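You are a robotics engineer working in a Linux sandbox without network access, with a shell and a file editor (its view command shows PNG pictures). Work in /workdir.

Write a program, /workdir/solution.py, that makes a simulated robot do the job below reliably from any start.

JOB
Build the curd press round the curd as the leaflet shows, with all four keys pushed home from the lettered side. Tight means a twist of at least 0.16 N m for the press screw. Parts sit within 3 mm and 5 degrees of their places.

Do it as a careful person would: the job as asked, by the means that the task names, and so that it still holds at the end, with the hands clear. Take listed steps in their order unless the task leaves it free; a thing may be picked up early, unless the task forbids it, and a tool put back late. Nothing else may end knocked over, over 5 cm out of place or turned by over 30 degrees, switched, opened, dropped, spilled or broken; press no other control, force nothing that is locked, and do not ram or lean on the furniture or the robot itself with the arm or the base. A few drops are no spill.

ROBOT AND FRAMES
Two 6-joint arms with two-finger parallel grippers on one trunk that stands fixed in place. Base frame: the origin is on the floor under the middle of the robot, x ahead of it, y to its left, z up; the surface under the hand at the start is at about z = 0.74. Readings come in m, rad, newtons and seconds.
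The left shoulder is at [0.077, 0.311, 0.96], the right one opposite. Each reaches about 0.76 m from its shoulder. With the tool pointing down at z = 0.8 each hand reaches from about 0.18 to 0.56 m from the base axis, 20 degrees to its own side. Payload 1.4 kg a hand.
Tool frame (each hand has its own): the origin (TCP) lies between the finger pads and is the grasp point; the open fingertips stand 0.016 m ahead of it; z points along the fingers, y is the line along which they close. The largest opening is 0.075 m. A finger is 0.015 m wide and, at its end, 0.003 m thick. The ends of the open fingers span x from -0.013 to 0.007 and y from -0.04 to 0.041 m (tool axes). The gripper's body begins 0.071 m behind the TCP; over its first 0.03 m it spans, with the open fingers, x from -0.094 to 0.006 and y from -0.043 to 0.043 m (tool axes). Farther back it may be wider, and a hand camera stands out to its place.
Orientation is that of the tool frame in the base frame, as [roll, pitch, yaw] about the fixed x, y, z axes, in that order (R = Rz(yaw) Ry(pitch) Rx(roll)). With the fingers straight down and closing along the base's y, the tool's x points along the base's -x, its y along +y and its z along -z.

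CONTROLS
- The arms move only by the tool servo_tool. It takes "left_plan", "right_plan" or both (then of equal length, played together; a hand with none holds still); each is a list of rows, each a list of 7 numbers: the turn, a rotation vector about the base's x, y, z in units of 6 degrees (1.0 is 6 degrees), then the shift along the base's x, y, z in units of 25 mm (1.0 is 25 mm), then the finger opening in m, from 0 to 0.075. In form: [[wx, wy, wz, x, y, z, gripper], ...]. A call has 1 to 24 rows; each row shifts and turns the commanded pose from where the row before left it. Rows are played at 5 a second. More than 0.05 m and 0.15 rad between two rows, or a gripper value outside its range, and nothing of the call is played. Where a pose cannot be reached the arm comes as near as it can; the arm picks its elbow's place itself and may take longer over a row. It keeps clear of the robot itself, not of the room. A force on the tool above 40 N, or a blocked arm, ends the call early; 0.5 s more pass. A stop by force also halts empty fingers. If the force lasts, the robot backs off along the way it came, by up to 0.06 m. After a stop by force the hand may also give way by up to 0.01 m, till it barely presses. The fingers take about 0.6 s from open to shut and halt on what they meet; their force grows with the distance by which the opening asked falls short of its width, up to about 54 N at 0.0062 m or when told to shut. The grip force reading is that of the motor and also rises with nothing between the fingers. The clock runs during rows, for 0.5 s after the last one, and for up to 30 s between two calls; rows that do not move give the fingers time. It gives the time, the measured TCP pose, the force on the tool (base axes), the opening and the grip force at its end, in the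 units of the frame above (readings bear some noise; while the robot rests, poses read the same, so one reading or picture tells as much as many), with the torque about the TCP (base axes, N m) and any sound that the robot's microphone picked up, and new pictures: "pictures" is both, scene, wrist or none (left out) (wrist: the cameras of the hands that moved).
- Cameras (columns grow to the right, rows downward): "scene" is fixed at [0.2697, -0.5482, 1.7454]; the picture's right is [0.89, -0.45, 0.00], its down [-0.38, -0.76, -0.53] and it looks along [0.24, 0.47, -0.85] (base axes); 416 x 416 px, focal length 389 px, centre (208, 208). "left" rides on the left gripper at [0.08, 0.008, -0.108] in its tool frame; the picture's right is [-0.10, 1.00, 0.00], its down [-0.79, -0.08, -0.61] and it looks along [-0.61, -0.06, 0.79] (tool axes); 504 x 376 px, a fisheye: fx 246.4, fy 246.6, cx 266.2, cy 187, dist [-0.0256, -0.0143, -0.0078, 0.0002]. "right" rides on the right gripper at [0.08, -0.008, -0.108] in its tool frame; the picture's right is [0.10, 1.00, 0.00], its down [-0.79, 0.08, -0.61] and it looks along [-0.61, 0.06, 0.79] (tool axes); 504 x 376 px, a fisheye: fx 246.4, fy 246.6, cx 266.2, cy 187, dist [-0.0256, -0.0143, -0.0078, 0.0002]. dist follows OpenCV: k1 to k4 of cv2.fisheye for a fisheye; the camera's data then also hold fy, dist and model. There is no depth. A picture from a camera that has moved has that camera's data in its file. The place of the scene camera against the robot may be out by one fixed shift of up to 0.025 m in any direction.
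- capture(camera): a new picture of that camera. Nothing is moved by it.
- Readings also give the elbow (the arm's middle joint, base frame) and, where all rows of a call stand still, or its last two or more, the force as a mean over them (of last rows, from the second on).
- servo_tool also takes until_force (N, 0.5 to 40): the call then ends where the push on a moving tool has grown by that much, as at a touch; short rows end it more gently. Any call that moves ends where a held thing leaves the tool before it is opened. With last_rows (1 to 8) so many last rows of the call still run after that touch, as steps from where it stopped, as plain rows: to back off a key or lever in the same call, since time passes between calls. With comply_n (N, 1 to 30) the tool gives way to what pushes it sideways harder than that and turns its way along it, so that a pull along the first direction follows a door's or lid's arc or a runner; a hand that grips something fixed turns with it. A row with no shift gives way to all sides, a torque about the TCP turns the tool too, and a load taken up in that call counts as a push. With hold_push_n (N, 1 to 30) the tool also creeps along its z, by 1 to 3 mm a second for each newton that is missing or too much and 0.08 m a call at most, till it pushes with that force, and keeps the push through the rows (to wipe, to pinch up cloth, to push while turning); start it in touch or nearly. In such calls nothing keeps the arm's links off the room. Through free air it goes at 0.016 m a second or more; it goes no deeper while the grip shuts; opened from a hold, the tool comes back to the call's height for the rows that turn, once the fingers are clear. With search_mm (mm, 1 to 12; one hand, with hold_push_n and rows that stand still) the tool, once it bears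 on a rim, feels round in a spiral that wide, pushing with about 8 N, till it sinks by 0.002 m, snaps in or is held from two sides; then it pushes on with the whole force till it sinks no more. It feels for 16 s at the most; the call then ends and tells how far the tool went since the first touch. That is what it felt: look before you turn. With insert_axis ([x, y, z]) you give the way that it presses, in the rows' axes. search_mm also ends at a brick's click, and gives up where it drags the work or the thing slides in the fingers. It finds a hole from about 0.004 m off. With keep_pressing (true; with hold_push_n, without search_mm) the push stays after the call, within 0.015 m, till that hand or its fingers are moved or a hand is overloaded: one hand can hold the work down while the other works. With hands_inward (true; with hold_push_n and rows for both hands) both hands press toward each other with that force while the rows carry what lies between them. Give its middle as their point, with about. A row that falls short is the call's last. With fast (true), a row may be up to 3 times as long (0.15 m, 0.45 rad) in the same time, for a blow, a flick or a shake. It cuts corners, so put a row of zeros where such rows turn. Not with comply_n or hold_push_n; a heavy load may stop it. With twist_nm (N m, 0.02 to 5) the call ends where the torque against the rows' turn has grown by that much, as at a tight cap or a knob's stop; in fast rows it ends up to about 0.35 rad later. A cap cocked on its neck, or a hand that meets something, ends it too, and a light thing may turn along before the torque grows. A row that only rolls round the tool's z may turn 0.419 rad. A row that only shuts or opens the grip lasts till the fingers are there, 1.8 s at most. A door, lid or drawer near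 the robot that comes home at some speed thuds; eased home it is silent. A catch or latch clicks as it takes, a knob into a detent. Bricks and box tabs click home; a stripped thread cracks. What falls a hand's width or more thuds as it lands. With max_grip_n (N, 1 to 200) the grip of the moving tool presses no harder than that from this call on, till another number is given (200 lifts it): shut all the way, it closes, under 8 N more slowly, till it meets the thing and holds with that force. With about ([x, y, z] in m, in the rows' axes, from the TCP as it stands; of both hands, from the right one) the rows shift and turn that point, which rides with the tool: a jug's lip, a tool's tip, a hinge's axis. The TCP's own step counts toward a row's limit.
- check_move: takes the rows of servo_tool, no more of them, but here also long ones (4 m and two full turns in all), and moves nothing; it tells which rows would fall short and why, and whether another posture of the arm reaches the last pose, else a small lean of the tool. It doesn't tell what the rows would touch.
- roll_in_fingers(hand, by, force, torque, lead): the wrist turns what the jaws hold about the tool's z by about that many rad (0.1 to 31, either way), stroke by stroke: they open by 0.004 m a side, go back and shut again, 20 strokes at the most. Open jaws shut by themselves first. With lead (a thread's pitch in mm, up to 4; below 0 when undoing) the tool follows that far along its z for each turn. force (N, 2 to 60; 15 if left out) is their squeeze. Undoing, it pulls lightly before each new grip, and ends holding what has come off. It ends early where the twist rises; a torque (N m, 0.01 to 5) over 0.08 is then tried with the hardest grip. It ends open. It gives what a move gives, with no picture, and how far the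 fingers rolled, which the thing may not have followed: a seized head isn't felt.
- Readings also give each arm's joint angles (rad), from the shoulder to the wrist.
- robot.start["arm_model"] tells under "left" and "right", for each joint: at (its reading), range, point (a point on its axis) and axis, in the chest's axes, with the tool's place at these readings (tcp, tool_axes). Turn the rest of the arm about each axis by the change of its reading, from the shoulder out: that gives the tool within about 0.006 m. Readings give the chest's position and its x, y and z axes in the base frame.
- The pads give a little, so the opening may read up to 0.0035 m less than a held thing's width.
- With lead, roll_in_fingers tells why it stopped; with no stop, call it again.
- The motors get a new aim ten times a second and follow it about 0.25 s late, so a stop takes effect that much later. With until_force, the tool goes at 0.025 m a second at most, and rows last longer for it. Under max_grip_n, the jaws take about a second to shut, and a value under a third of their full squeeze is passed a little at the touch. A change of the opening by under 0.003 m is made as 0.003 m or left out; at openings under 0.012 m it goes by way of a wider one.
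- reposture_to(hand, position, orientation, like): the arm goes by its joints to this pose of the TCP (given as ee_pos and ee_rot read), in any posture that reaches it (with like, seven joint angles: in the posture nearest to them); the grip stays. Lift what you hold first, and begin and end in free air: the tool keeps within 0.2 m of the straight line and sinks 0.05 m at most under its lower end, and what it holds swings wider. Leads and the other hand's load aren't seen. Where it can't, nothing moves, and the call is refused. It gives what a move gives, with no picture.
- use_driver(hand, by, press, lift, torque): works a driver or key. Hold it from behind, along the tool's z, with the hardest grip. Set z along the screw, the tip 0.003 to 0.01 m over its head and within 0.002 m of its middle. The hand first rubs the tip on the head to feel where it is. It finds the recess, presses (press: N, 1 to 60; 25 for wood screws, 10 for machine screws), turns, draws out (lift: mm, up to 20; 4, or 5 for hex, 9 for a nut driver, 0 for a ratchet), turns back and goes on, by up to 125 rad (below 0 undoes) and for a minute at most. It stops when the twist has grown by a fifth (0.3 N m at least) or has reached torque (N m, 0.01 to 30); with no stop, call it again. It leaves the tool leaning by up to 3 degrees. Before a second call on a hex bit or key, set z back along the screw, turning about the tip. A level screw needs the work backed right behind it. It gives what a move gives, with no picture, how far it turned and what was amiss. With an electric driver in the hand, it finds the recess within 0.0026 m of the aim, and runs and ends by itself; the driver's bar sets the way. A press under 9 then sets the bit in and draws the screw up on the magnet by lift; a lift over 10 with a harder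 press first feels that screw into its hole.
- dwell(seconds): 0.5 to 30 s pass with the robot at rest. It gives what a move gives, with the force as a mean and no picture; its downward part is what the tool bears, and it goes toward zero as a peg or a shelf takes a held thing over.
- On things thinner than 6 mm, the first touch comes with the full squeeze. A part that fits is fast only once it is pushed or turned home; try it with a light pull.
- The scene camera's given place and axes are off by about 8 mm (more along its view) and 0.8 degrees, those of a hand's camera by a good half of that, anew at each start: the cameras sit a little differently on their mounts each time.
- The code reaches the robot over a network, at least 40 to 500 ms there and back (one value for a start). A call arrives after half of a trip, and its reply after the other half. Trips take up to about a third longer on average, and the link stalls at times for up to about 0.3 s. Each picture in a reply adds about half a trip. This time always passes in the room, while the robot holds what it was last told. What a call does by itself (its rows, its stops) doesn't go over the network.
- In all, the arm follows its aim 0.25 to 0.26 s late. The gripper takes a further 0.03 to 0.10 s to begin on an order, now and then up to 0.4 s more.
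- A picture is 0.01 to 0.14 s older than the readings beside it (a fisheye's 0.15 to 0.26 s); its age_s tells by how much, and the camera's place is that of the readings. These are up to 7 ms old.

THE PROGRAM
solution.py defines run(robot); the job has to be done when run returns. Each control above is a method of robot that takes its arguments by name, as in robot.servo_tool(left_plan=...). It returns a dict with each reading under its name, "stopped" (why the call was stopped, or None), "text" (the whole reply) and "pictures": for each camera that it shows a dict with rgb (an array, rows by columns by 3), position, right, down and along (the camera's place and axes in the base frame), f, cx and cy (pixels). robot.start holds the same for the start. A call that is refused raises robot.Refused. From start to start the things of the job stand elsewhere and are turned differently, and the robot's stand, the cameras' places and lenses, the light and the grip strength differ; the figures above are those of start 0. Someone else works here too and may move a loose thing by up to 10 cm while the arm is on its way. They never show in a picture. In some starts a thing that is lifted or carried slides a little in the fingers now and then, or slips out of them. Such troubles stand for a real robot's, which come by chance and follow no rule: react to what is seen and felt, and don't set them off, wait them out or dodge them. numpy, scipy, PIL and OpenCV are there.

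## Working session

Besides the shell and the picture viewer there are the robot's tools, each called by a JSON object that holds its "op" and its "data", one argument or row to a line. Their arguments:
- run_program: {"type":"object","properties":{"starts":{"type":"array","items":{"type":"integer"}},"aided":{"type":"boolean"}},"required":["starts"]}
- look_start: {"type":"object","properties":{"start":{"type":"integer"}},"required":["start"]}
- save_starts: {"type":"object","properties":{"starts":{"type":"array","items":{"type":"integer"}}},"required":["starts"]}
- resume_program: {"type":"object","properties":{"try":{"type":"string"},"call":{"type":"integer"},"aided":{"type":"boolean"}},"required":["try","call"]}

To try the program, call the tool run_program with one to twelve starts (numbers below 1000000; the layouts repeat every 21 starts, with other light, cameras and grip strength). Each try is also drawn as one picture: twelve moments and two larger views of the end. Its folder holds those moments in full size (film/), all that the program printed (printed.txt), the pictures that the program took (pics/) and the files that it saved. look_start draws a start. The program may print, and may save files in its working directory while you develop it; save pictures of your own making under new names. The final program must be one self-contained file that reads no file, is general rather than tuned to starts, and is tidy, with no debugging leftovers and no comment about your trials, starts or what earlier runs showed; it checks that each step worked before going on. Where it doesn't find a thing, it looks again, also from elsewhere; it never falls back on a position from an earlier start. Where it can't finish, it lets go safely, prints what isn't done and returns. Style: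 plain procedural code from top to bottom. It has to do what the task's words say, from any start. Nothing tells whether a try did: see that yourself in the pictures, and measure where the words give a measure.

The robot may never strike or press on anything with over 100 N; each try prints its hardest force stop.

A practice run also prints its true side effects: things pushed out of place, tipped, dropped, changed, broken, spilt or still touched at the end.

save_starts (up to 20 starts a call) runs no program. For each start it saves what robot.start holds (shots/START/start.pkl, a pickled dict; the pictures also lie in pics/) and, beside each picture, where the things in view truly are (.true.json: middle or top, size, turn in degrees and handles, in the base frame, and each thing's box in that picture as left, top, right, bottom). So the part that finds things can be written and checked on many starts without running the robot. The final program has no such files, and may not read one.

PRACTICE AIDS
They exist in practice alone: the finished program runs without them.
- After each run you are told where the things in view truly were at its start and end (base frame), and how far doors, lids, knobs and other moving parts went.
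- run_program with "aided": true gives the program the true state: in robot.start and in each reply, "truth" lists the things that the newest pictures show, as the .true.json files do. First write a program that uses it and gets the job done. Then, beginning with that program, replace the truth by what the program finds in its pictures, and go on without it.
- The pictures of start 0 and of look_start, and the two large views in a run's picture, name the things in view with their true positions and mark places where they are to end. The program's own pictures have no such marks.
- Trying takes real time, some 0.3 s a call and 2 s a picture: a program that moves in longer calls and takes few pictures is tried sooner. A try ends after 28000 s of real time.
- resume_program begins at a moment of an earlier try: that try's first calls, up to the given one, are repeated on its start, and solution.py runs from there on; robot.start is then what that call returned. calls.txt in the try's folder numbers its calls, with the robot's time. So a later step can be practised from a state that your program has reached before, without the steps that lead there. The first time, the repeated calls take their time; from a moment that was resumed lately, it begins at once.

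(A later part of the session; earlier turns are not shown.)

```bash
cd /workdir; cat src/a_geom.py src/b_shapes.py src/c_parts.py
```

```text
"""Builds the curd press of the leaflet round the curd.

Every part is found by fitting its edges in the pictures of the hand cameras. One Kalman filter holds
the poses of the parts and the errors of the arms, so that each part is put in its place relative to
what it has to fit into. Poses are 4 x 4 matrices, in m and rad.
"""
import itertools
from types import SimpleNamespace

import cv2
import numpy as np
from scipy.optimize import linprog
from scipy.spatial.transform import Rotation

cv2.setNumThreads(1)

MM = 0.001
DEG = np.pi / 180
TABLE = 0.74
TRAY = 0.75
WIDE = 0.075
HANDS = ("left", "right")
SIDE = {"left": 1, "right": -1}
BOTH = (-1, 1)
X, Y, Z = np.eye(3)
DOWN = np.diag([-1.0, 1.0, -1.0])

job = SimpleNamespace()


class Trouble(Exception):
    """A step that did not work."""


# ---------------------------------------------------------------- poses (one, or arrays of them)

def round_axis(axis, angle):
    R = np.zeros(np.shape(angle) + (3, 3))
    i, j = (axis + 1) % 3, (axis + 2) % 3
    R[..., axis, axis] = 1
    R[..., i, i] = R[..., j, j] = np.cos(angle)
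    R[..., j, i] = np.sin(angle)
    R[..., i, j] = -R[..., j, i]
    return R


def rx(angle):
    return round_axis(0, angle)


def ry(angle):
    return round_axis(1, angle)


def rz(angle):
    return round_axis(2, angle)


def turn(vector):
    return Rotation.from_rotvec(vector).as_matrix()


def turn_of(R):
    return Rotation.from_matrix(R).as_rotvec()


def frame(p=(0, 0, 0), R=np.eye(3)):
    T = np.zeros(np.broadcast_shapes(np.shape(p)[:-1], np.shape(R)[:-2]) + (4, 4))
    T[..., :3, :3], T[..., :3, 3], T[..., 3, 3] = R, p, 1
    return T


def inv(T):
    R = np.swapaxes(T[..., :3, :3], -1, -2)
    return frame(-(R @ T[..., :3, 3:])[..., 0], R)


def carry(T, points):
    points = np.asarray(points, float)
    return points @ np.swapaxes(T[..., :3, :3], -1, -2) + (T[..., :3, 3] if points.ndim == 1 else T[..., None, :3, 3])


def shifted(T, by):
    return frame(T[..., :3, 3] + by, T[..., :3, :3])


def nudged(T, six):
    """T turned about its own origin by the first three of six and shifted by the rest, in the outer axes."""
    return frame(T[..., :3, 3] + six[..., 3:], turn(six[..., :3]) @ T[..., :3, :3])


def gap(A, B):
    """The nudge that takes A to B."""
    return np.concatenate([turn_of(B[..., :3, :3] @ np.swapaxes(A[..., :3, :3], -1, -2)), B[..., :3, 3] - A[..., :3, 3]], -1)


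def between(A, B, count):
    return nudged(A, np.linspace(0, 1, count)[:, None] * gap(A, B))


def pivot(point, vector):
    """The motion that turns by a rotation vector about a point."""
    return frame(point, turn(vector)) @ frame(-np.asarray(point, float))


def yaw_of(T):
    return np.arctan2(T[1, 0], T[0, 0])


def wrap(angle, period=2 * np.pi):
    return (angle + period / 2) % period - period / 2


def norm(v):
    return np.linalg.norm(v, axis=-1)


def unit(v):
    return v / (norm(v)[..., None] + 1e-12)


def aim(yaw, lean=0.0, roll=0.0):
    """Tool orientation, from degrees: fingers down, leaning by lean toward the direction yaw, then rolled."""
    return rz(yaw * DEG) @ ry(-lean * DEG) @ rz(roll * DEG) @ DOWN


# ---------------------------------------------------------------- the arms' kinematics

JOINT_LOW = np.array([-2.58, -1.53, 0.24, -1.536, 0.035, -2.059])
JOINT_HIGH = np.array([3.01, 2.05, 3.05, 1.536, 3.107, 2.059])
JOINT_FLEX = np.array([0.13, 0.13, 0.13, 0.067, 0.067, 0.067])
JOINT_STIFFNESS = np.array([80, 80, 80, 10, 10, 10]) / (1 + JOINT_FLEX)
JOINT_BACKLASH = np.array([1.6, 0, 0, 0, 0.5, 0]) * 1e-3
JOINT_STICKING = np.array([4.2, 6.0, 1.8, 2.1, 4.9, 3.0]) * 1e-3
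UPPER_ARM = np.array([0, 0, 0.264])
FOREARM = np.array([0.245, 0, 0.06])
WRIST = 0.074
WRIST_TO_TCP = np.array([0.044, 0, 0.1663])


def chain(side, q):
    """The joints' axes and points on them, and the tool's pose, all from the shoulder."""
    R = rz(-side * q[..., 0])
    p = 0.02 * R[..., 0]
    axes, points = [-side * R[..., 2]], [0 * p]
    for angle, link in ((q[..., 1], UPPER_ARM), (q[..., 2] - np.pi / 2, FOREARM), (q[..., 3] - np.pi / 2, -WRIST * Z)):
        axes.append(R[..., 1])
        points.append(p)
        R = R @ ry(angle)
        p = p + R @ link
    axes.append(side * R[..., 0])
    R = R @ rx(side * (q[..., 4] - np.pi / 2))
    axes.append(side * R[..., 2])
    R = R @ rz(side * q[..., 5]) @ DOWN
    return np.stack(axes, -2), np.stack(points + [p, p], -2), frame(p + R @ WRIST_TO_TCP, R)


def joints_for(side, T):
    """Joint angles for a tool pose given from the shoulder; NaN where the arm is too short."""
    w = T[..., :3, 3] - T[..., :3, :3] @ WRIST_TO_TCP
    heading = np.arctan2(w[..., 1], w[..., 0])
    M = rz(-heading) @ T[..., :3, :3] @ DOWN
    pitch = np.arctan2(M[..., 0, 2], M[..., 2, 2])
    x, z = np.hypot(w[..., 0], w[..., 1]) - 0.02 + WRIST * np.sin(pitch), w[..., 2] + WRIST * np.cos(pitch)
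    a, b = norm(UPPER_ARM), norm(FOREARM)
    cosine = (x * x + z * z - a * a - b * b) / (2 * a * b)
    bend = np.arccos(np.where(np.abs(cosine) < 1, cosine, np.nan))
    lift = np.arctan2(x, z) - np.arctan2(b * np.sin(bend), a + b * cosine)
    elbow = bend + np.arctan2(FOREARM[2], FOREARM[0])
    return np.stack([-side * heading, lift, elbow, pitch - lift - elbow + np.pi,
                     np.pi / 2 - side * np.arcsin(np.clip(M[..., 1, 2], -1, 1)), side * np.arctan2(M[..., 1, 0], M[..., 1, 1])], -1)


def leeway(q):
    """How far the nearest joint is from its limit, or the arm from being stretched; below 0 out of reach."""
    free = np.minimum(np.minimum(q - JOINT_LOW, JOINT_HIGH - q).min(-1), 0.5 * (q[..., 2] - 0.4))
    return np.nan_to_num(np.minimum(free, 1.25 - np.abs(q[..., 4] - np.pi / 2)), nan=-1.0)


def nominal_mount(side):
    along = unit(np.array([-0.61, -0.061 * side, 0.79]))
    right = np.array([-0.1 * side, 1, 0])
    right = unit(right - along * (right @ along))
    return frame([0.08, 0.008 * side, -0.108], np.column_stack([right, np.cross(along, right), along]))


# ---------------------------------------------------------------- shapes of the parts (sizes in mm)

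def block(length, width, bottom, top, x=0.0, y=0.0):
    return np.array([[x - length / 2, y - width / 2, bottom], [x + length / 2, y + width / 2, top]]) * MM


def merged_boxes(full, grid):
    """Few boxes that together cover the filled cells of a grid."""
    left, boxes = full.copy(), []
    while left.any():
        low = np.argwhere(left)[0]
        high = low + 1
        for axis in range(3):
            while high[axis] < full.shape[axis]:
                high[axis] += 1
                if not full[tuple(map(slice, low, high))].all():
                    high[axis] -= 1
                    break
        left[tuple(map(slice, low, high))] = False
        boxes.append([[grid[a][low[a]] for a in range(3)], [grid[a][high[a]] for a in range(3)]])
    return np.array(boxes)


def shape(blocks, holes=(), rounds=(), lines=(), skip=(), step=2.0, fillet=0.0):
    """Edge points and solid boxes of a part made of blocks less holes, plus upright cylinders.

    rounds are (x, y, radius, bottom, top); one with bottom == top is only a circle. lines are further
    edges, and no edges are kept inside the blocks of skip. The outer edges are rounded by fillet.
    """
    points, tangents, weights, boxes = [], [], [], []

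    def add_line(a, b, weight):
        n = max(1, round(norm(b - a) / (step * MM)))
        points.extend(a + (b - a) * (np.arange(n)[:, None] + 0.5) / n)
        tangents.extend([(b - a) / n] * n)
        weights.extend([weight] * n)

    if len(blocks):
        grid = [np.unique(np.round([b[:, a] for b in (*blocks, *holes)], 6)) for a in range(3)]
        middles = np.stack(np.meshgrid(*[(g[1:] + g[:-1]) / 2 for g in grid], indexing="ij"), -1)
        full = inside(middles, blocks) & ~inside(middles, holes)
        boxes = list(merged_boxes(full, grid))
        for axis in range(3):
            order = [axis, (axis + 1) % 3, (axis + 2) % 3]
            cells = np.pad(full.transpose(order), ((0, 0), (1, 1), (1, 1))).astype(int)
            around = cells[:, 1:, 1:] + cells[:, :-1, 1:] + cells[:, 1:, :-1] + cells[:, :-1, :-1]
            for count, weight in ((1, 1.0), (3, 0.3)):
                change = np.diff(np.pad(around == count, ((1, 1), (0, 0), (0, 0))).astype(int), axis=0)
                starts, ends = (np.argwhere(change.transpose(1, 2, 0) == c) for c in (1, -1))
                for (j, k, first), (_, _, last) in zip(starts, ends):
                    a, b = np.zeros((2, 3))
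                    a[order] = grid[axis][first], grid[order[1]][j], grid[order[2]][k]
                    b[order] = grid[axis][last], grid[order[1]][j], grid[order[2]][k]
                    add_line(a, b, weight)
    for a, b in lines:
        add_line(np.array(a) * MM, np.array(b) * MM, 1.0)
    diagonals = np.array(list(itertools.product(BOTH, repeat=3)))
    filled = inside(np.reshape(points, (-1, 1, 3)) + 0.02 * MM * diagonals, boxes)
    outward, tubes = list(-(filled @ diagonals) / 2 * (filled.sum(1) == 2)[:, None]), []
    for x, y, radius, bottom, top in rounds:
        n = max(16, round(2 * np.pi * radius / step))
        ring = np.column_stack([np.cos(np.arange(n) * 2 * np.pi / n), np.sin(np.arange(n) * 2 * np.pi / n), np.zeros(n)])
        for z, (weight, face) in {bottom: (0.5, -Z), top: (1.0, Z)}.items():
            outward.extend(ring + face)
            points.extend((ring * radius + [x, y, z]) * MM)
            tangents.extend(np.cross(Z, ring) * radius * MM * 2 * np.pi / n)
            weights.extend([weight] * n)
        if top > bottom:
            tubes.append(np.array([x, y, radius, bottom, top]) * MM)
            boxes += [block(2 * radius * np.cos(a), 2 * radius * np.sin(a), bottom, top, x, y) for a in np.array([15, 45, 75]) * DEG]
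    points, boxes = np.array(points), np.array(boxes)
    keep = ~inside(points, skip)
    return SimpleNamespace(points=points[keep], tangents=np.array(tangents)[keep], weights=np.array(weights)[keep],
                           boxes=boxes, tubes=tubes, low=boxes[:, 0].min(0), high=boxes[:, 1].max(0),
                           skin=skin_of(boxes, 2.5 * step * MM), bevels=np.array(outward)[keep] * fillet * MM)


def corners_of(boxes):
    return np.array([list(itertools.product(*box.T)) for box in boxes])


def thinned(points, count):
    return points[::max(1, len(points) // count)]


def middle_of(form):
    return (form.low + form.high) / 2


def laden(form, loads):
    """A shape together with others that stand square on it."""
    parts = [(form, np.eye(4))] + loads
    return SimpleNamespace(**{
        **vars(form), "points": np.vstack([carry(T, part.points) for part, T in parts]),
        "tangents": np.vstack([part.tangents @ T[:3, :3].T for part, T in parts]), "weights": np.concatenate([part.weights for part, _ in parts]),
        "bevels": np.vstack([part.bevels @ T[:3, :3].T for part, T in parts]), "boxes": np.sort(np.concatenate([carry(T, part.boxes) for part, T in parts]), 1)})


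def skin_of(boxes, step):
    """Points spread over the outer faces of boxes."""
    points = []
    for (low, high), axis, end in itertools.product(boxes, range(3), range(2)):
        ticks = [a + (b - a) * (np.arange(n) + 0.5) / n for a, b, n in zip(low, high, np.ceil((high - low) / step).astype(int))]
        ticks[axis] = [high[axis] + 0.05 * MM if end else low[axis] - 0.05 * MM]
        points.extend(itertools.product(*ticks))
    points = np.array(points)
    return points[~inside(points, boxes)]


def inside(points, boxes):
    result = np.zeros(points.shape[:-1], bool)
    for low, high in boxes:
        result |= ((points >= low - 1e-7) & (points <= high + 1e-7)).all(-1)
    return result
def key_shape(shank):
    """A key along y, from the shoulder of its head; the tip is tapered."""
    taper = [((4 * a, shank - 5, 4 * b), (2.2 * a, shank, 2.2 * b)) for a in BOTH for b in BOTH]
    return shape([block(16, 22, -8, 8, y=-11), block(8, shank - 5, -4, 4, y=(shank - 5) / 2), block(4.4, 5, -2.2, 2.2, y=shank - 2.5)],
                 lines=taper, skip=[block(9, 4.9, -5, 5, y=shank - 5 + 2.45)], fillet=1)


def curd_shape(width):
    corners = [block(9, 9, z - 4.5, z + 4.5, 42 * a, width / 2 * b) for a in BOTH for b in BOTH for z in (0, 40)]
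    return shape([block(84, width, 0, 40)], skip=corners, fillet=4)


def square(size, z):
    return [((a * size / 2, b * size / 2, z), (-b * size / 2, a * size / 2, z)) for a in BOTH for b in BOTH]


BASE = shape([block(270, 130, -40, 0)],
             [block(26.6, 26.6, -32, 1, x=100 * s) for s in BOTH] + [block(140.6, 14.4, -12, 1, y=37.4 * s) for s in BOTH]
             + [block(89, 58, -3, 1)] + [block(9, 110, -23.2, -14.2, x=100 * s, y=-20) for s in BOTH], step=4)
PLATE = shape([block(88, 57, 0, 11)], [block(3, 70, 8, 12, x=12.1 * (i - 2.5)) for i in range(6)])
PLATE.weights[(np.abs(PLATE.points[:, :2]) < np.array([43, 28]) * MM).all(1)] *= 0.3
CURD = curd_shape(54)
SIDE_BOARD = shape([block(140, 14, 0, 74)], [block(10.8, 10, -1, 75, x=50 * s, y=7) for s in BOTH])
END_BOARD = shape([block(9.8, 70, 0, 62)], fillet=1.5)
FOLLOWER = shape([block(88, 59, 0, 10)], rounds=[(0, 0, 16, 10, 31), (0, 0, 9.3, 31, 31)])
PAD = shape([], rounds=[(0, 0, 9, 0, 19)], fillet=1.6)
UPRIGHT = shape([block(26, 26, 0, 132.5), block(18, 18, 132.5, 174), block(12, 12, 174, 178)],
                [block(9, 40, z - 4.5, z + 4.5) for z in (13, 159.5)], skip=[block(20, 20, 173.9, 177.9)])
LONG_KEY = key_shape(88)
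SHORT_KEY = key_shape(42)
BEAM = shape([block(250, 40, 0, 22)], [block(19, 19, -1, 23, x=100 * s) for s in BOTH], [(0, 0, 7.9, 22, 22)], square(22, 22), step=3)
SCREW = shape([block(56, 13.4, 46, 64)], rounds=[(0, 0, 7.1, 0, 37.5), (0, 0, 12, 37.5, 46)], fillet=2)
HOLDER = shape([], rounds=[(0, 0, 14, 0, 20), (0, 0, 7.8, 20, 20)])
TRAYS = {"left": shape([block(276.6, 291.3, -10, 0)], step=5), "right": shape([block(283, 288.6, -10, 0)], step=5)}
CLEATS = {"left": [block(26, 32, 0, 12, x, y) for x in (56.3, 111.3) for y in (65, -90.5)],
          "right": [block(6, 22, 0, 4, x, y) for x, y in ((-32, 114.6), (-32, 64.6), (-76, 14.6), (-76, -35.4))]}

FLAT = np.eye(3)
ON_SIDE = rx(90 * DEG)
ALONG_X = rz(-90 * DEG)


def kind(form, colour, *rests):
    """rests: the ways a part may lie, each as its orientation, the heights of its outlines in mm and its period in degrees."""
    return SimpleNamespace(form=form, colour=colour, rests=rests)


KINDS = {
    "left tray": kind(TRAYS["left"], "pale", (rz(-30 * DEG), [5], 60)),
    "right tray": kind(TRAYS["right"], "pale", (rz(-30 * DEG), [5], 60)),
    "base": kind(BASE, "oak", (FLAT, [40], 180)),
    "beam": kind(BEAM, "walnut", (FLAT, [21], 180)),
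    "long key": kind(LONG_KEY, "red", (FLAT, [11], 360)),
    "short key": kind(SHORT_KEY, "blue", (FLAT, [11], 360)),
    "curd": kind(CURD, "white", (FLAT, [39], 180)),
    "plate": kind(PLATE, "walnut", (FLAT, [7.9], 180)),
    "side board": kind(SIDE_BOARD, "oak", (FLAT, [73], 360)),
    "end board": kind(END_BOARD, "walnut", (FLAT, [61], 180)),
    "upright": kind(UPRIGHT, "oak", (ON_SIDE @ rz(90 * DEG), [21], 360)),
    "follower": kind(FOLLOWER, "oak", (FLAT, [9, 30], 180)),
    "holder": kind(HOLDER, "oak", (FLAT, [19], 1)),
    "screw": kind(SCREW, "black", (ON_SIDE, [11], 360), (FLAT, [62], 180)),
    "pad": kind(PAD, "brass", (FLAT, [18], 1), (ON_SIDE, [9], 180))}

# The racks and rests of the trays: what each is made for, where (mm) and how turned.
RACKS = {
    "left": [(name, (x, y, 0), R) for name, y, R in (("side board", 65, ALONG_X), ("end board", -90.5, FLAT)) for x in (56.3, 111.3)],
    "right": [("long key", (-108, y, 8), ALONG_X) for y in (114.6, 64.6)] + [("short key", (-108, y, 8), ALONG_X) for y in (14.6, -35.4)]
    + [("upright", (x, 124.4, 13), ON_SIDE @ rz(90 * DEG)) for x in (0, 52)] + [("holder", (-87.4, -98.8, 0), FLAT)]}
```

```bash
cd /workdir; cat src/d_vision.py src/e_hand.py src/f_state.py
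```

```text
# ---------------------------------------------------------------- pictures

MIX = np.array([[0.35, 0.45, 0.2], [0.9, -0.9, 0], [0.3, 0.3, -0.6]], np.float32)


def bulge(view, angle):
    k, square = view.dist, np.minimum(angle, 1.3) ** 2
    return 1 + square * (k[0] + square * (k[1] + square * (k[2] + square * k[3])))


def pixels(view, points):
    """Where points, given in the camera's frame, lie in the picture."""
    x, y, z = points[..., 0], points[..., 1], points[..., 2]
    r = np.hypot(x, y) + 1e-12
    angle = np.arctan2(r, z)
    scale = angle * bulge(view, angle) / r
    return np.stack([x * scale, y * scale], -1) * view.focal + view.centre


def rays(view, uv):
    """Unit directions, in the camera's frame, of places in the picture."""
    xy = (np.asarray(uv, float) - view.centre) / view.focal
    r = np.hypot(xy[..., 0], xy[..., 1]) + 1e-12
    angle = r
    for _ in range(6):
        angle = r / bulge(view, angle)
    return np.concatenate([xy * (np.sin(angle) / r)[..., None], np.cos(angle)[..., None]], -1)


def sample(image, uv):
    uv = np.asarray(uv, np.float32)
    flat = uv.reshape(-1, 2)
    padded = np.zeros((len(flat) // 256 + 1, 256, 2), np.float32)
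    padded.reshape(-1, 2)[:len(flat)] = flat
    values = cv2.remap(image, padded, None, cv2.INTER_LINEAR)
    return values.reshape(-1, *image.shape[2:])[:len(flat)].reshape(*uv.shape[:-1], *image.shape[2:])


def make_view(picture):
    """A picture with its camera's data and its gradients of brightness and colour."""
    rgb = np.asarray(picture["rgb"], np.float32)
    axes = np.column_stack([picture["right"], picture["down"], picture["along"]])
    view = SimpleNamespace(
        rgb=np.asarray(picture["rgb"], np.uint8), dist=picture.get("dist"),
        focal=np.array([picture["f"], picture.get("fy", picture["f"])]), centre=np.array([picture["cx"], picture["cy"]]) - 0.5,
        pose=frame(picture["position"], Rotation.from_matrix(axes).as_matrix()))
    soft = cv2.GaussianBlur(rgb, (0, 0), 0.7)
    channels = cv2.transform(soft, MIX)
    level = cv2.GaussianBlur(channels[..., 0], (0, 0), 2.0)[..., None] + 40
    du, dv = (cv2.resize(cv2.Scharr(channels, -1, *order, scale=1 / 32) / level, None, fx=2, fy=2, interpolation=cv2.INTER_CUBIC)
              for order in ((1, 0), (0, 1)))
    view.slopes = cv2.merge([cv2.transform(product, np.ones((1, 3))) for product in (du * du, du * dv, dv * dv)])
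    view.clear = np.zeros(rgb.shape[:2], np.uint8)
    view.clear[3:-3, 3:-3] = 1
    v, u = np.indices(rgb.shape[:2])
    view.clear[np.hypot(u - view.centre[0], v - view.centre[1]) > 250] = 0
    return view


def is_clear(view, uv):
    return sample(view.clear, uv) > 0


def edge_strength(view, uv, normals):
    """How sharply the picture changes across the normals at uv, less its change along the edge."""
    uu, mixed, vv = np.moveaxis(sample(view.slopes, 2 * uv + 0.5), -1, 0)
    nu, nv = normals[..., 0].astype(np.float32), normals[..., 1].astype(np.float32)
    across = uu * nu ** 2 + mixed * (2 * nu * nv) + vv * nv ** 2
    return np.sqrt(np.maximum(3 * across - 2 * (uu + vv), 0))


# ---------------------------------------------------------------- fitting a shape to a picture

EDGE_FLOOR = 0.025
EDGE_ERROR = 0.3 * MM


def hidden_by(boxes, eye, points, margin):
    """Which points the boxes, grown by margin, hide from the eye (or each from its own eye); all in one frame."""
    steps = (1 / (points - eye + 1e-12)).astype(np.float32).T
    low, high = ((side[..., None] - np.atleast_2d(eye).T).astype(np.float32) for side in (boxes[:, 0] - margin, boxes[:, 1] + margin))
    enter, leave = 0.0, 1.0
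    for axis in range(3):
        a, b = low[:, axis] * steps[axis], high[:, axis] * steps[axis]
        enter, leave = np.maximum(enter, np.minimum(a, b)), np.minimum(leave, np.maximum(a, b))
    return (enter < leave).any(0)


def rounded(eye, points, tangents, weights, bevels):
    """Where edges show to the eye if they are rounded off; bevels lead from the middle of the rounding to the sharp edge."""
    core, outward = points - bevels, unit(bevels)
    rim = unit(np.cross(tangents, core - eye))
    facing = (rim * outward).sum(1, keepdims=True)
    contour = (np.abs(facing) > 0.63) | ~bevels.any(1, keepdims=True)
    return core + norm(bevels)[:, None] / 2 ** 0.5 * np.where(contour, rim * np.sign(facing), outward), tangents, weights * np.where(contour[:, 0], 1, 0.15)


def outline(view, form, T, others=(), margin=1.0 * MM):
    """The edge points of form at T that view can see: points and tangents in form's frame, and weights."""
    eye = carry(inv(T), view.pose[:3, 3])
    pieces = [(form.points, form.tangents, form.weights, form.bevels)]
    for x, y, radius, bottom, top in form.tubes:
        bearing = np.arctan2(eye[1] - y, eye[0] - x)
        spread = np.arccos(min(1.0, radius / np.hypot(eye[0] - x, eye[1] - y)))
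        n = max(2, round((top - bottom) / (2 * MM)))
        for a in (bearing - spread, bearing + spread):
            flank = [[x + radius * np.cos(a), y + radius * np.sin(a), bottom + (top - bottom) * (i + 0.5) / n] for i in range(n)]
            pieces.append((flank, [Z * (top - bottom) / n] * n, np.ones(n), np.zeros((n, 3))))
    points, tangents, weights, bevels = map(np.concatenate, zip(*pieces))
    seen = np.flatnonzero(is_clear(view, pixels(view, carry(inv(view.pose) @ T, points))))
    seen = seen[~hidden_by(form.boxes, eye, points[seen], -0.1 * MM)]
    for other, place in others:
        into = inv(place) @ T
        bounds = np.array([[other.low, other.high]])
        near = seen[hidden_by(bounds, carry(into, eye), carry(into, points[seen]), margin)]
        if len(near):
            seen = np.setdiff1d(seen, near[hidden_by(other.boxes, carry(into, eye), carry(into, points[near]), margin)])
    edges = points[seen], tangents[seen], weights[seen]
    return rounded(eye, *edges, bevels[seen]) if bevels.any() else edges


def drawn(view, T, points, tangents):
    """Pixels, unit normals and lengths in pixels of edge pieces."""
    into = inv(view.pose) @ T
    uv = pixels(view, carry(into, points))
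    along = pixels(view, carry(into, points + tangents * 0.1)) - uv
    length = np.hypot(along[:, 0], along[:, 1]) + 1e-9
    return uv, np.column_stack([-along[:, 1], along[:, 0]]) / length[:, None], length * 10


def edge_peaks(view, uv, normals, reach):
    """Offsets and merits of the picture's edges along each normal, within reach pixels."""
    step = 0.5 if reach < 5 else 1.0
    offsets = np.arange(-reach - step, reach + 1.5 * step, step)
    offsets = offsets.astype(np.float32)
    places = np.stack([uv[:, a, None].astype(np.float32) + offsets * normals[:, a, None].astype(np.float32) for a in (0, 1)], -1)
    s = edge_strength(view, places, normals[:, None])
    before, middle, after = s[:, :-2], s[:, 1:-1], s[:, 2:]
    peak = (middle > before) & (middle >= after) & is_clear(view, places[:, 1:-1])
    fine = np.clip((before - after) / np.minimum(2 * (before - 2 * middle + after), -1e-9), -0.5, 0.5)
    return offsets[1:-1] + fine * step, peak * middle ** 2 / (middle ** 2 + EDGE_FLOOR ** 2) * np.sqrt(0.3 + np.minimum(middle / 0.15, 0.7))


def jacobian(view, T, points, normals):
    """How far each edge point moves along its normal for a nudge of T."""
    arms = points @ T[:3, :3].T
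    seen = carry(inv(view.pose), arms + T[:3, 3])
    uv = pixels(view, seen)
    pull = np.column_stack([((pixels(view, seen + 1e-5 * axis) - uv) * normals).sum(1) for axis in view.pose[:3, :3]]) / 1e-5
    return np.column_stack([np.cross(arms, pull), pull])


def firmness(turns, shifts, axes=None):
    """The information matrix of a pose known within turns (degrees) and shifts (mm) along the axes."""
    R = np.kron(np.eye(2), np.eye(3) if axes is None else axes[:3, :3])
    return R @ np.diag(np.r_[np.ones(3) * turns * DEG, np.ones(3) * shifts * MM] ** -2) @ R.T


def match(view, form, T, others=()):
    """The share of the visible outline that lies on edges of the picture, and its length in pixels."""
    points, tangents, weights = outline(view, form, T, others)
    if len(points) < 4:
        return 0.0, 0.0
    uv, normals, length = drawn(view, T, points, tangents)
    offsets, merit = edge_peaks(view, uv, normals, 2)
    weights = weights * length
    return float((merit * np.exp(-offsets ** 2 / 2)).max(1) @ weights / weights.sum()), float(weights.sum())


def fit(view, form, T, known, others=(), blurs=(4, 2.5, 1.5, 1.0, 0.7), prior=None):
    """Move form from T till its outline lies on the picture's edges; known tells how firm the prior pose is.

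    Each edge as a whole may lie a little off the shape's, so a long edge counts for little more than a short one.
    """
    prior = T if prior is None else prior
    info = known
    for blur in blurs:
        points, tangents, weights = outline(view, form, T, others)
        if len(points) < 6:
            break
        uv, normals, length = drawn(view, T, points, tangents)
        offsets, merit = edge_peaks(view, uv, normals, int(np.ceil(2.5 * blur)))
        J = jacobian(view, T, points, normals)
        edge = np.r_[0, np.cumsum(norm(np.diff(points, axis=0) - tangents[:-1]) > 0.4 * norm(tangents[:-1]))]
        members = (edge == np.arange(edge[-1] + 1)[:, None]).astype(float)
        trueness = ((EDGE_ERROR * view.focal[0] / norm(carry(T, points[members.argmax(1)]) - view.pose[:3, 3])) ** 2 + 0.03) ** -1
        weights = weights * np.minimum(length, 4) / 8 / max(0.4, 0.5 * blur) ** 2
        off, move = gap(prior, T), np.zeros(6)
        for _ in range(5):
            rest = offsets - (J @ move).astype(np.float32)[:, None]
            share = merit * np.exp(-np.minimum(rest ** 2 / (2 * blur ** 2), 30))
            share /= share.sum(1, keepdims=True) + 0.15
            rows, misses = np.column_stack([J, np.ones(len(J))]) * (weights * share.sum(1))[:, None], weights * (share * offsets).sum(1)
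            sums = members @ rows
            absorbed = sums[:, :6].T / (sums[:, 6] + trueness)
            info = known + J.T @ rows[:, :6] - absorbed @ sums[:, :6]
            move = np.linalg.solve(info, J.T @ misses - absorbed @ (members @ misses) - known @ off)
        T = nudged(T, move)
    score, length = match(view, form, T, others)
    off = gap(prior, T)
    return SimpleNamespace(pose=T, score=score, length=length, info=info, strain=float(off @ known @ off))


def slides(view, form, T, reach, others=(), count=3):
    """The few shifts of form across the line of sight, within reach pixels, that best match the picture."""
    points, tangents, weights = outline(view, form, T, others)
    if len(points) < 6:
        return [T]
    some = slice(None, None, max(1, len(points) // 150))
    uv, normals, length = drawn(view, T, points[some], tangents[some])
    steps = np.arange(-reach, reach + 1, 1.5)
    grid = np.stack(np.meshgrid(steps, steps), -1)
    places = uv.astype(np.float32) + grid[:, :, None].astype(np.float32)
    s = edge_strength(view, places, normals)
    merit = np.where(is_clear(view, places), s / (s + 2 * EDGE_FLOOR), 0.2) @ (weights[some] * length)
    merit = merit.astype(np.float32)
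    peaks = np.argwhere(merit >= cv2.dilate(merit, np.ones((3, 3))))
    peaks = sorted(peaks, key=lambda p: -merit[tuple(p)])[:count]
    middle = carry(inv(view.pose) @ T, points.mean(0))
    at = pixels(view, middle)
    return [shifted(T, view.pose[:3, :3] @ (rays(view, at + grid[tuple(p)]) * norm(middle) - middle)) for p in peaks]


def locate(view, form, T, known, others=(), reach=12):
    """fit, begun at several places round T; the best of them."""
    blurs = (3, 2, 1.5) if reach < 20 else (6, 4.5, 3, 2, 1.5)
    fits = [fit(view, form, start, known, others, blurs, T) for start in slides(view, form, T, reach, others)]
    return fit(view, form, max(fits, key=lambda f: f.score - 0.004 * f.strain).pose, known, others, (1.0, 0.7), T)


# ---------------------------------------------------------------- the gripper in its own camera

FINGER_OUTLINES = np.array([
    [[-48, 1.0, -41], [-40.9, 1.7, -26.2], [-6.3, 0.1, 14.2], [7.5, 0.2, 16.3], [7.8, 2.0, 15.5], [8.0, 6.3, -12.7], [8.7, 23.2, -54.2], [8.3, 23.7, -62]],
    [[-46.7, 1.9, -32.4], [-28, 1.0, -10.3], [-9.7, 0.0, 11.8], [7.5, 0.2, 16.3], [7.8, 2.0, 15.5], [8.1, 6.7, -12.9], [8.1, 22.3, -50.1], [5.1, 24.4, -64.8]]])


def finger_outlines(arm):
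    """The two fingers' outlines, as their camera sees them, in mm in the tool's frame."""
    return [(line + [0, arm.width / MM / 2, 0]) * [1, s * arm.side, 1] for line, s in zip(FINGER_OUTLINES, BOTH)]


def mask_gripper(view, arm):
    def trace(line):
        points = np.concatenate([np.linspace(a, b, 5) for a, b in zip(line, line[1:])])
        return np.round(pixels(view, carry(inv(arm.camera.local), points * MM))).astype(np.int32)

    covered = np.zeros_like(view.clear)
    for line in finger_outlines(arm):
        cv2.fillPoly(covered, [trace(np.vstack([line, line[-1] - 15 * Z, line[0] - 15 * Z]))], 1)
    rail = trace(np.array([[6, y, -62] for y in (-200, -50, 0, 50, 200)]))
    cv2.fillPoly(covered, [np.vstack([rail, [[600, 500], [-100, 500]]]).astype(np.int32)], 1)
    view.clear[cv2.dilate(covered, cv2.getStructuringElement(cv2.MORPH_ELLIPSE, (7, 7))) > 0] = 0


# ---------------------------------------------------------------- what is known: a tree of poses and their joint covariance

SKEW = 1.5 * DEG
WOBBLE = 0.35 * DEG


class Node(SimpleNamespace):
    """A pose in the tree; it equals only itself."""
    __eq__, __hash__ = object.__eq__, object.__hash__


def spread(turns, shifts, axes=np.eye(3)):
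    """The covariance of a pose known within turns (degrees) and shifts (mm) along the axes."""
    R = np.kron(np.eye(2), axes[:3, :3])
    return R @ np.diag(np.r_[np.ones(3) * turns * DEG, np.ones(3) * shifts * MM] ** 2) @ R.T


def add_node(parent, local, covariance, **more):
    first = len(job.covariance)
    job.covariance = np.pad(job.covariance, (0, len(covariance)))
    job.covariance[first:, first:] = covariance
    job.nodes.append(Node(parent=parent, local=local, slot=slice(first, len(job.covariance)), errors=None, **more))
    return job.nodes[-1]


def add_arm(name):
    """An arm hangs on a shoulder and carries a camera; each of its joints reads off by a fixed and a changing angle."""
    side = SIDE[name]
    shoulder = add_node(None, frame([0.06, 0.3 * side, 0.96], rx(0.3 * DEG * side) @ ry(-0.7 * DEG)), spread(0.5, 3))
    arm = add_node(shoulder, None, np.diag(np.repeat([SKEW, WOBBLE], 6) ** 2), name=name, side=side, held=None, view=None,
                   command=None, opening=WIDE, read=np.zeros(6), play=np.zeros(6))
    arm.errors = np.zeros(12)
    arm.camera = add_node(arm, nominal_mount(side), spread(0.5, 4.5))
    return arm


def attach(thing, parent, local, covariance):
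    """Forget all that was known of where a thing is, and put it anew on a parent (None: the room)."""
    job.covariance[thing.slot] = job.covariance[:, thing.slot] = 0
    job.covariance[thing.slot, thing.slot] = covariance
    thing.parent, thing.local = parent, local


def loosen(thing, covariance):
    job.covariance[thing.slot, thing.slot] += covariance


def true_joints(arm, q):
    return q + arm.errors[:6] + arm.errors[6:]


def pose_of(node):
    if node is None:
        return np.eye(4)
    return pose_of(node.parent) @ (node.local if node.errors is None else chain(node.side, true_joints(node, node.q))[2])


def lever(offset):
    """What a nudge of a rigid body amounts to at a point that lies off its origin."""
    M = np.eye(6)
    M[3:, :3] = np.cross(np.eye(3), offset).T
    return M


def joint_jacobian(side, q):
    axes, points, T = chain(side, q)
    return np.swapaxes(np.concatenate([axes, np.cross(axes, T[..., None, :3, 3] - points)], -1), -1, -2)


def sensitivity(node, point):
    """How each unknown nudges a node, taken at a point that rides with it."""
    J = np.zeros((6, len(job.covariance)))
    while node is not None:
        own = lever(point - pose_of(node)[:3, 3]) @ np.kron(np.eye(2), pose_of(node.parent)[:3, :3])
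        J[:, node.slot] = own if node.errors is None else np.tile(own @ joint_jacobian(node.side, true_joints(node, node.q)), 2)
        node = node.parent
    return J


def relation(node, other, point=None):
    """The sensitivity and the covariance of a node's pose relative to another."""
    point = pose_of(node)[:3, 3] if point is None else point
    H = sensitivity(node, point) - sensitivity(other, point)
    return H, H @ job.covariance @ H.T


def learn(H, before, off, after):
    """Take in that a relation, known within before, has turned out to be off by off, within after."""
    gain = job.covariance @ H.T @ np.linalg.inv(before)
    job.covariance -= gain @ (before - after) @ gain.T
    job.covariance = (job.covariance + job.covariance.T) / 2
    change = gain @ off
    for node in job.nodes:
        if node.errors is not None:
            node.errors = node.errors + change[node.slot]
        elif node.local is not None:
            node.local = nudged(node.local, change[node.slot])


def age_wobble(arm):
    """What was learnt of the changing part of an arm's errors fades as its posture changes."""
    keep = np.exp(-0.5 * (norm(arm.q - arm.q_seen) / 0.8) ** 2 - 0.008 * (norm(arm.q - arm.q_seen) > 0.002))
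    rows = np.arange(arm.slot.start + 6, arm.slot.stop)
    arm.errors[6:] *= keep
    job.covariance[rows] *= keep
    job.covariance[:, rows] *= keep
    job.covariance[rows, rows] += (1 - keep ** 2) * WOBBLE ** 2
    arm.q_seen = arm.q


def take_readings(reply):
    """The joints' angles are what the motors read, less backlash and flexing. An arm without a command is commanded to where it is."""
    for arm in job.arms:
        tool = frame(reply[arm.name + "_ee_pos"], Rotation.from_euler("xyz", reply[arm.name + "_ee_rot"]).as_matrix())
        read = joints_for(arm.side, shifted(tool, -np.array([0.06, 0.3 * arm.side, 0.96])))
        if np.isnan(read).any():
            read = np.delete(reply[arm.name + "_joint angles"], 2)
        if arm.command is None:
            arm.command, arm.slack, arm.hoped = read, np.zeros(6), np.inf
        arm.play = np.where(np.abs(read - arm.read) < 0.01, np.clip(arm.play + (read - arm.read) / 0.001, -1, 1), arm.slack)
        arm.read, arm.q = read, read - arm.play * JOINT_BACKLASH - (arm.command - read) * JOINT_FLEX
        arm.width, arm.twist = reply[arm.name + "_gripper_width"], reply[arm.name + "_ft_torque"][2]


# ---------------------------------------------------------------- seeing things

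def take_view(arm, picture):
    age_wobble(arm)
    arm.view = make_view(picture)
    other = other_arm(arm)
    arm.view.camera, arm.view.screens = arm.camera, arm_solids(other, other.q, other.width)
    mask_gripper(arm.view, arm)


def edges_only(points, tangents, weights):
    return SimpleNamespace(points=points, tangents=tangents, weights=weights, bevels=0 * points, boxes=np.zeros((0, 2, 3)), tubes=[])


def find_camera(arm, picture):
    """Learn how the camera sits on the gripper from the outline of the fingers."""
    fingers = shape([block(1, 1, -200, -199)], lines=[pair for line in finger_outlines(arm) for pair in zip(line, line[1:])])
    view, tool = make_view(picture), pose_of(arm)
    view.pose = pose_of(arm.camera)
    H, before = relation(arm, arm.camera)
    before += spread(0.4, [0.3, 0.3, 0.6], tool)
    found = locate(view, fingers, tool, np.linalg.inv(before), reach=24)
    learn(H, before, gap(tool, found.pose), np.linalg.inv(found.info))


def is_known(node):
    return node is None or node in job.arms or (node.local is not None and is_known(node.parent))


def known_things():
    return [thing for thing in job.things if is_known(thing)]


def in_the_way(thing, view):
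    """The other things, with their poses, that may hide a part of this one."""
    points = carry(pose_of(thing), thinned(thing.form.points, 80))
    others = [(other.form, pose_of(other)) for other in known_things() if other is not thing] + view.screens
    return [(form, T) for form, T in others
            if hidden_by(np.array([[form.low, form.high]]), carry(inv(T), view.pose[:3, 3]), carry(inv(T), points), 8 * MM).any()]


def expectation(view, thing, point):
    """The relation of a thing to a camera, with what no picture can tell added to its covariance."""
    H, covariance = relation(thing, view.camera, point)
    sight = point - view.pose[:3, 3]
    covariance += spread(0.15, 0.1 + 0.7 * norm(sight))
    covariance[3:, 3:] += np.outer(sight, sight) * 0.003 ** 2
    return H, covariance


def doubt_in_pixels(view, covariance, T, point):
    """How far a point that rides with a pose may be from where it is expected in a picture."""
    sight = point - view.pose[:3, 3]
    across = (np.eye(3) - np.outer(unit(sight), unit(sight))) @ lever(point - T[:3, 3])[3:]
    return np.sqrt(np.linalg.eigvalsh(across @ covariance @ across.T)[-1]) / norm(sight) * view.focal[0]


def get_bearings(view):
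    """Learn roughly where a camera is from all the things at rest that it sees, taken as one."""
    view.pose = pose_of(view.camera)
    seen = []
    for thing in known_things():
        T = pose_of(thing)
        if thing.parent not in job.arms and is_clear(view, pixels(view, carry(inv(view.pose) @ T, thing.form.points[::5]))).any():
            points, tangents, weights = outline(view, thing.form, T, in_the_way(thing, view))
            seen.append((weights @ drawn(view, T, points, tangents)[2], thing, carry(T, points), tangents @ T[:3, :3].T, weights))
    if sum(item[0] for item in seen) < 150:
        return
    anchor = max(seen, key=lambda item: item[0])[1]
    points, tangents, weights = (np.concatenate([item[i] for item in seen]) for i in (2, 3, 4))
    T, thin = frame(points.mean(0)), len(points) // 700 + 1
    H, before = expectation(view, anchor, T[:3, 3])
    doubt = doubt_in_pixels(view, before, T, T[:3, 3])
    if doubt > 1.5:
        scene = edges_only(points[::thin] - T[:3, 3], tangents[::thin] * thin, weights[::thin])
        found = locate(view, scene, T, np.linalg.inv(before), reach=min(30, 6 + 3 * doubt))
        if found.score > 0.3:
            seen_to = np.linalg.inv(np.linalg.inv(found.info - np.linalg.inv(before) + firmness(30, 300)) + spread(0.3, 0.8))
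            after = np.linalg.inv(np.linalg.inv(before) + seen_to)
            learn(H, before, gap(T, found.pose), after)


def sighting(view, thing):
    """Fit a thing in a picture, near where it is believed to be."""
    view.pose, T = pose_of(view.camera), pose_of(thing)
    H, before = expectation(view, thing, T[:3, 3])
    doubt = doubt_in_pixels(view, before, T, carry(T, middle_of(thing.form)))
    others = in_the_way(thing, view)
    if doubt > 2:
        found = locate(view, thing.form, T, np.linalg.inv(before), others, min(30, 3 + 2 * doubt))
    else:
        found = fit(view, thing.form, T, np.linalg.inv(before), others, (3, 2, 1.5, 1.0, 0.7))
    found.lesson = H, before, gap(T, found.pose), np.linalg.inv(found.info)
    return found
```

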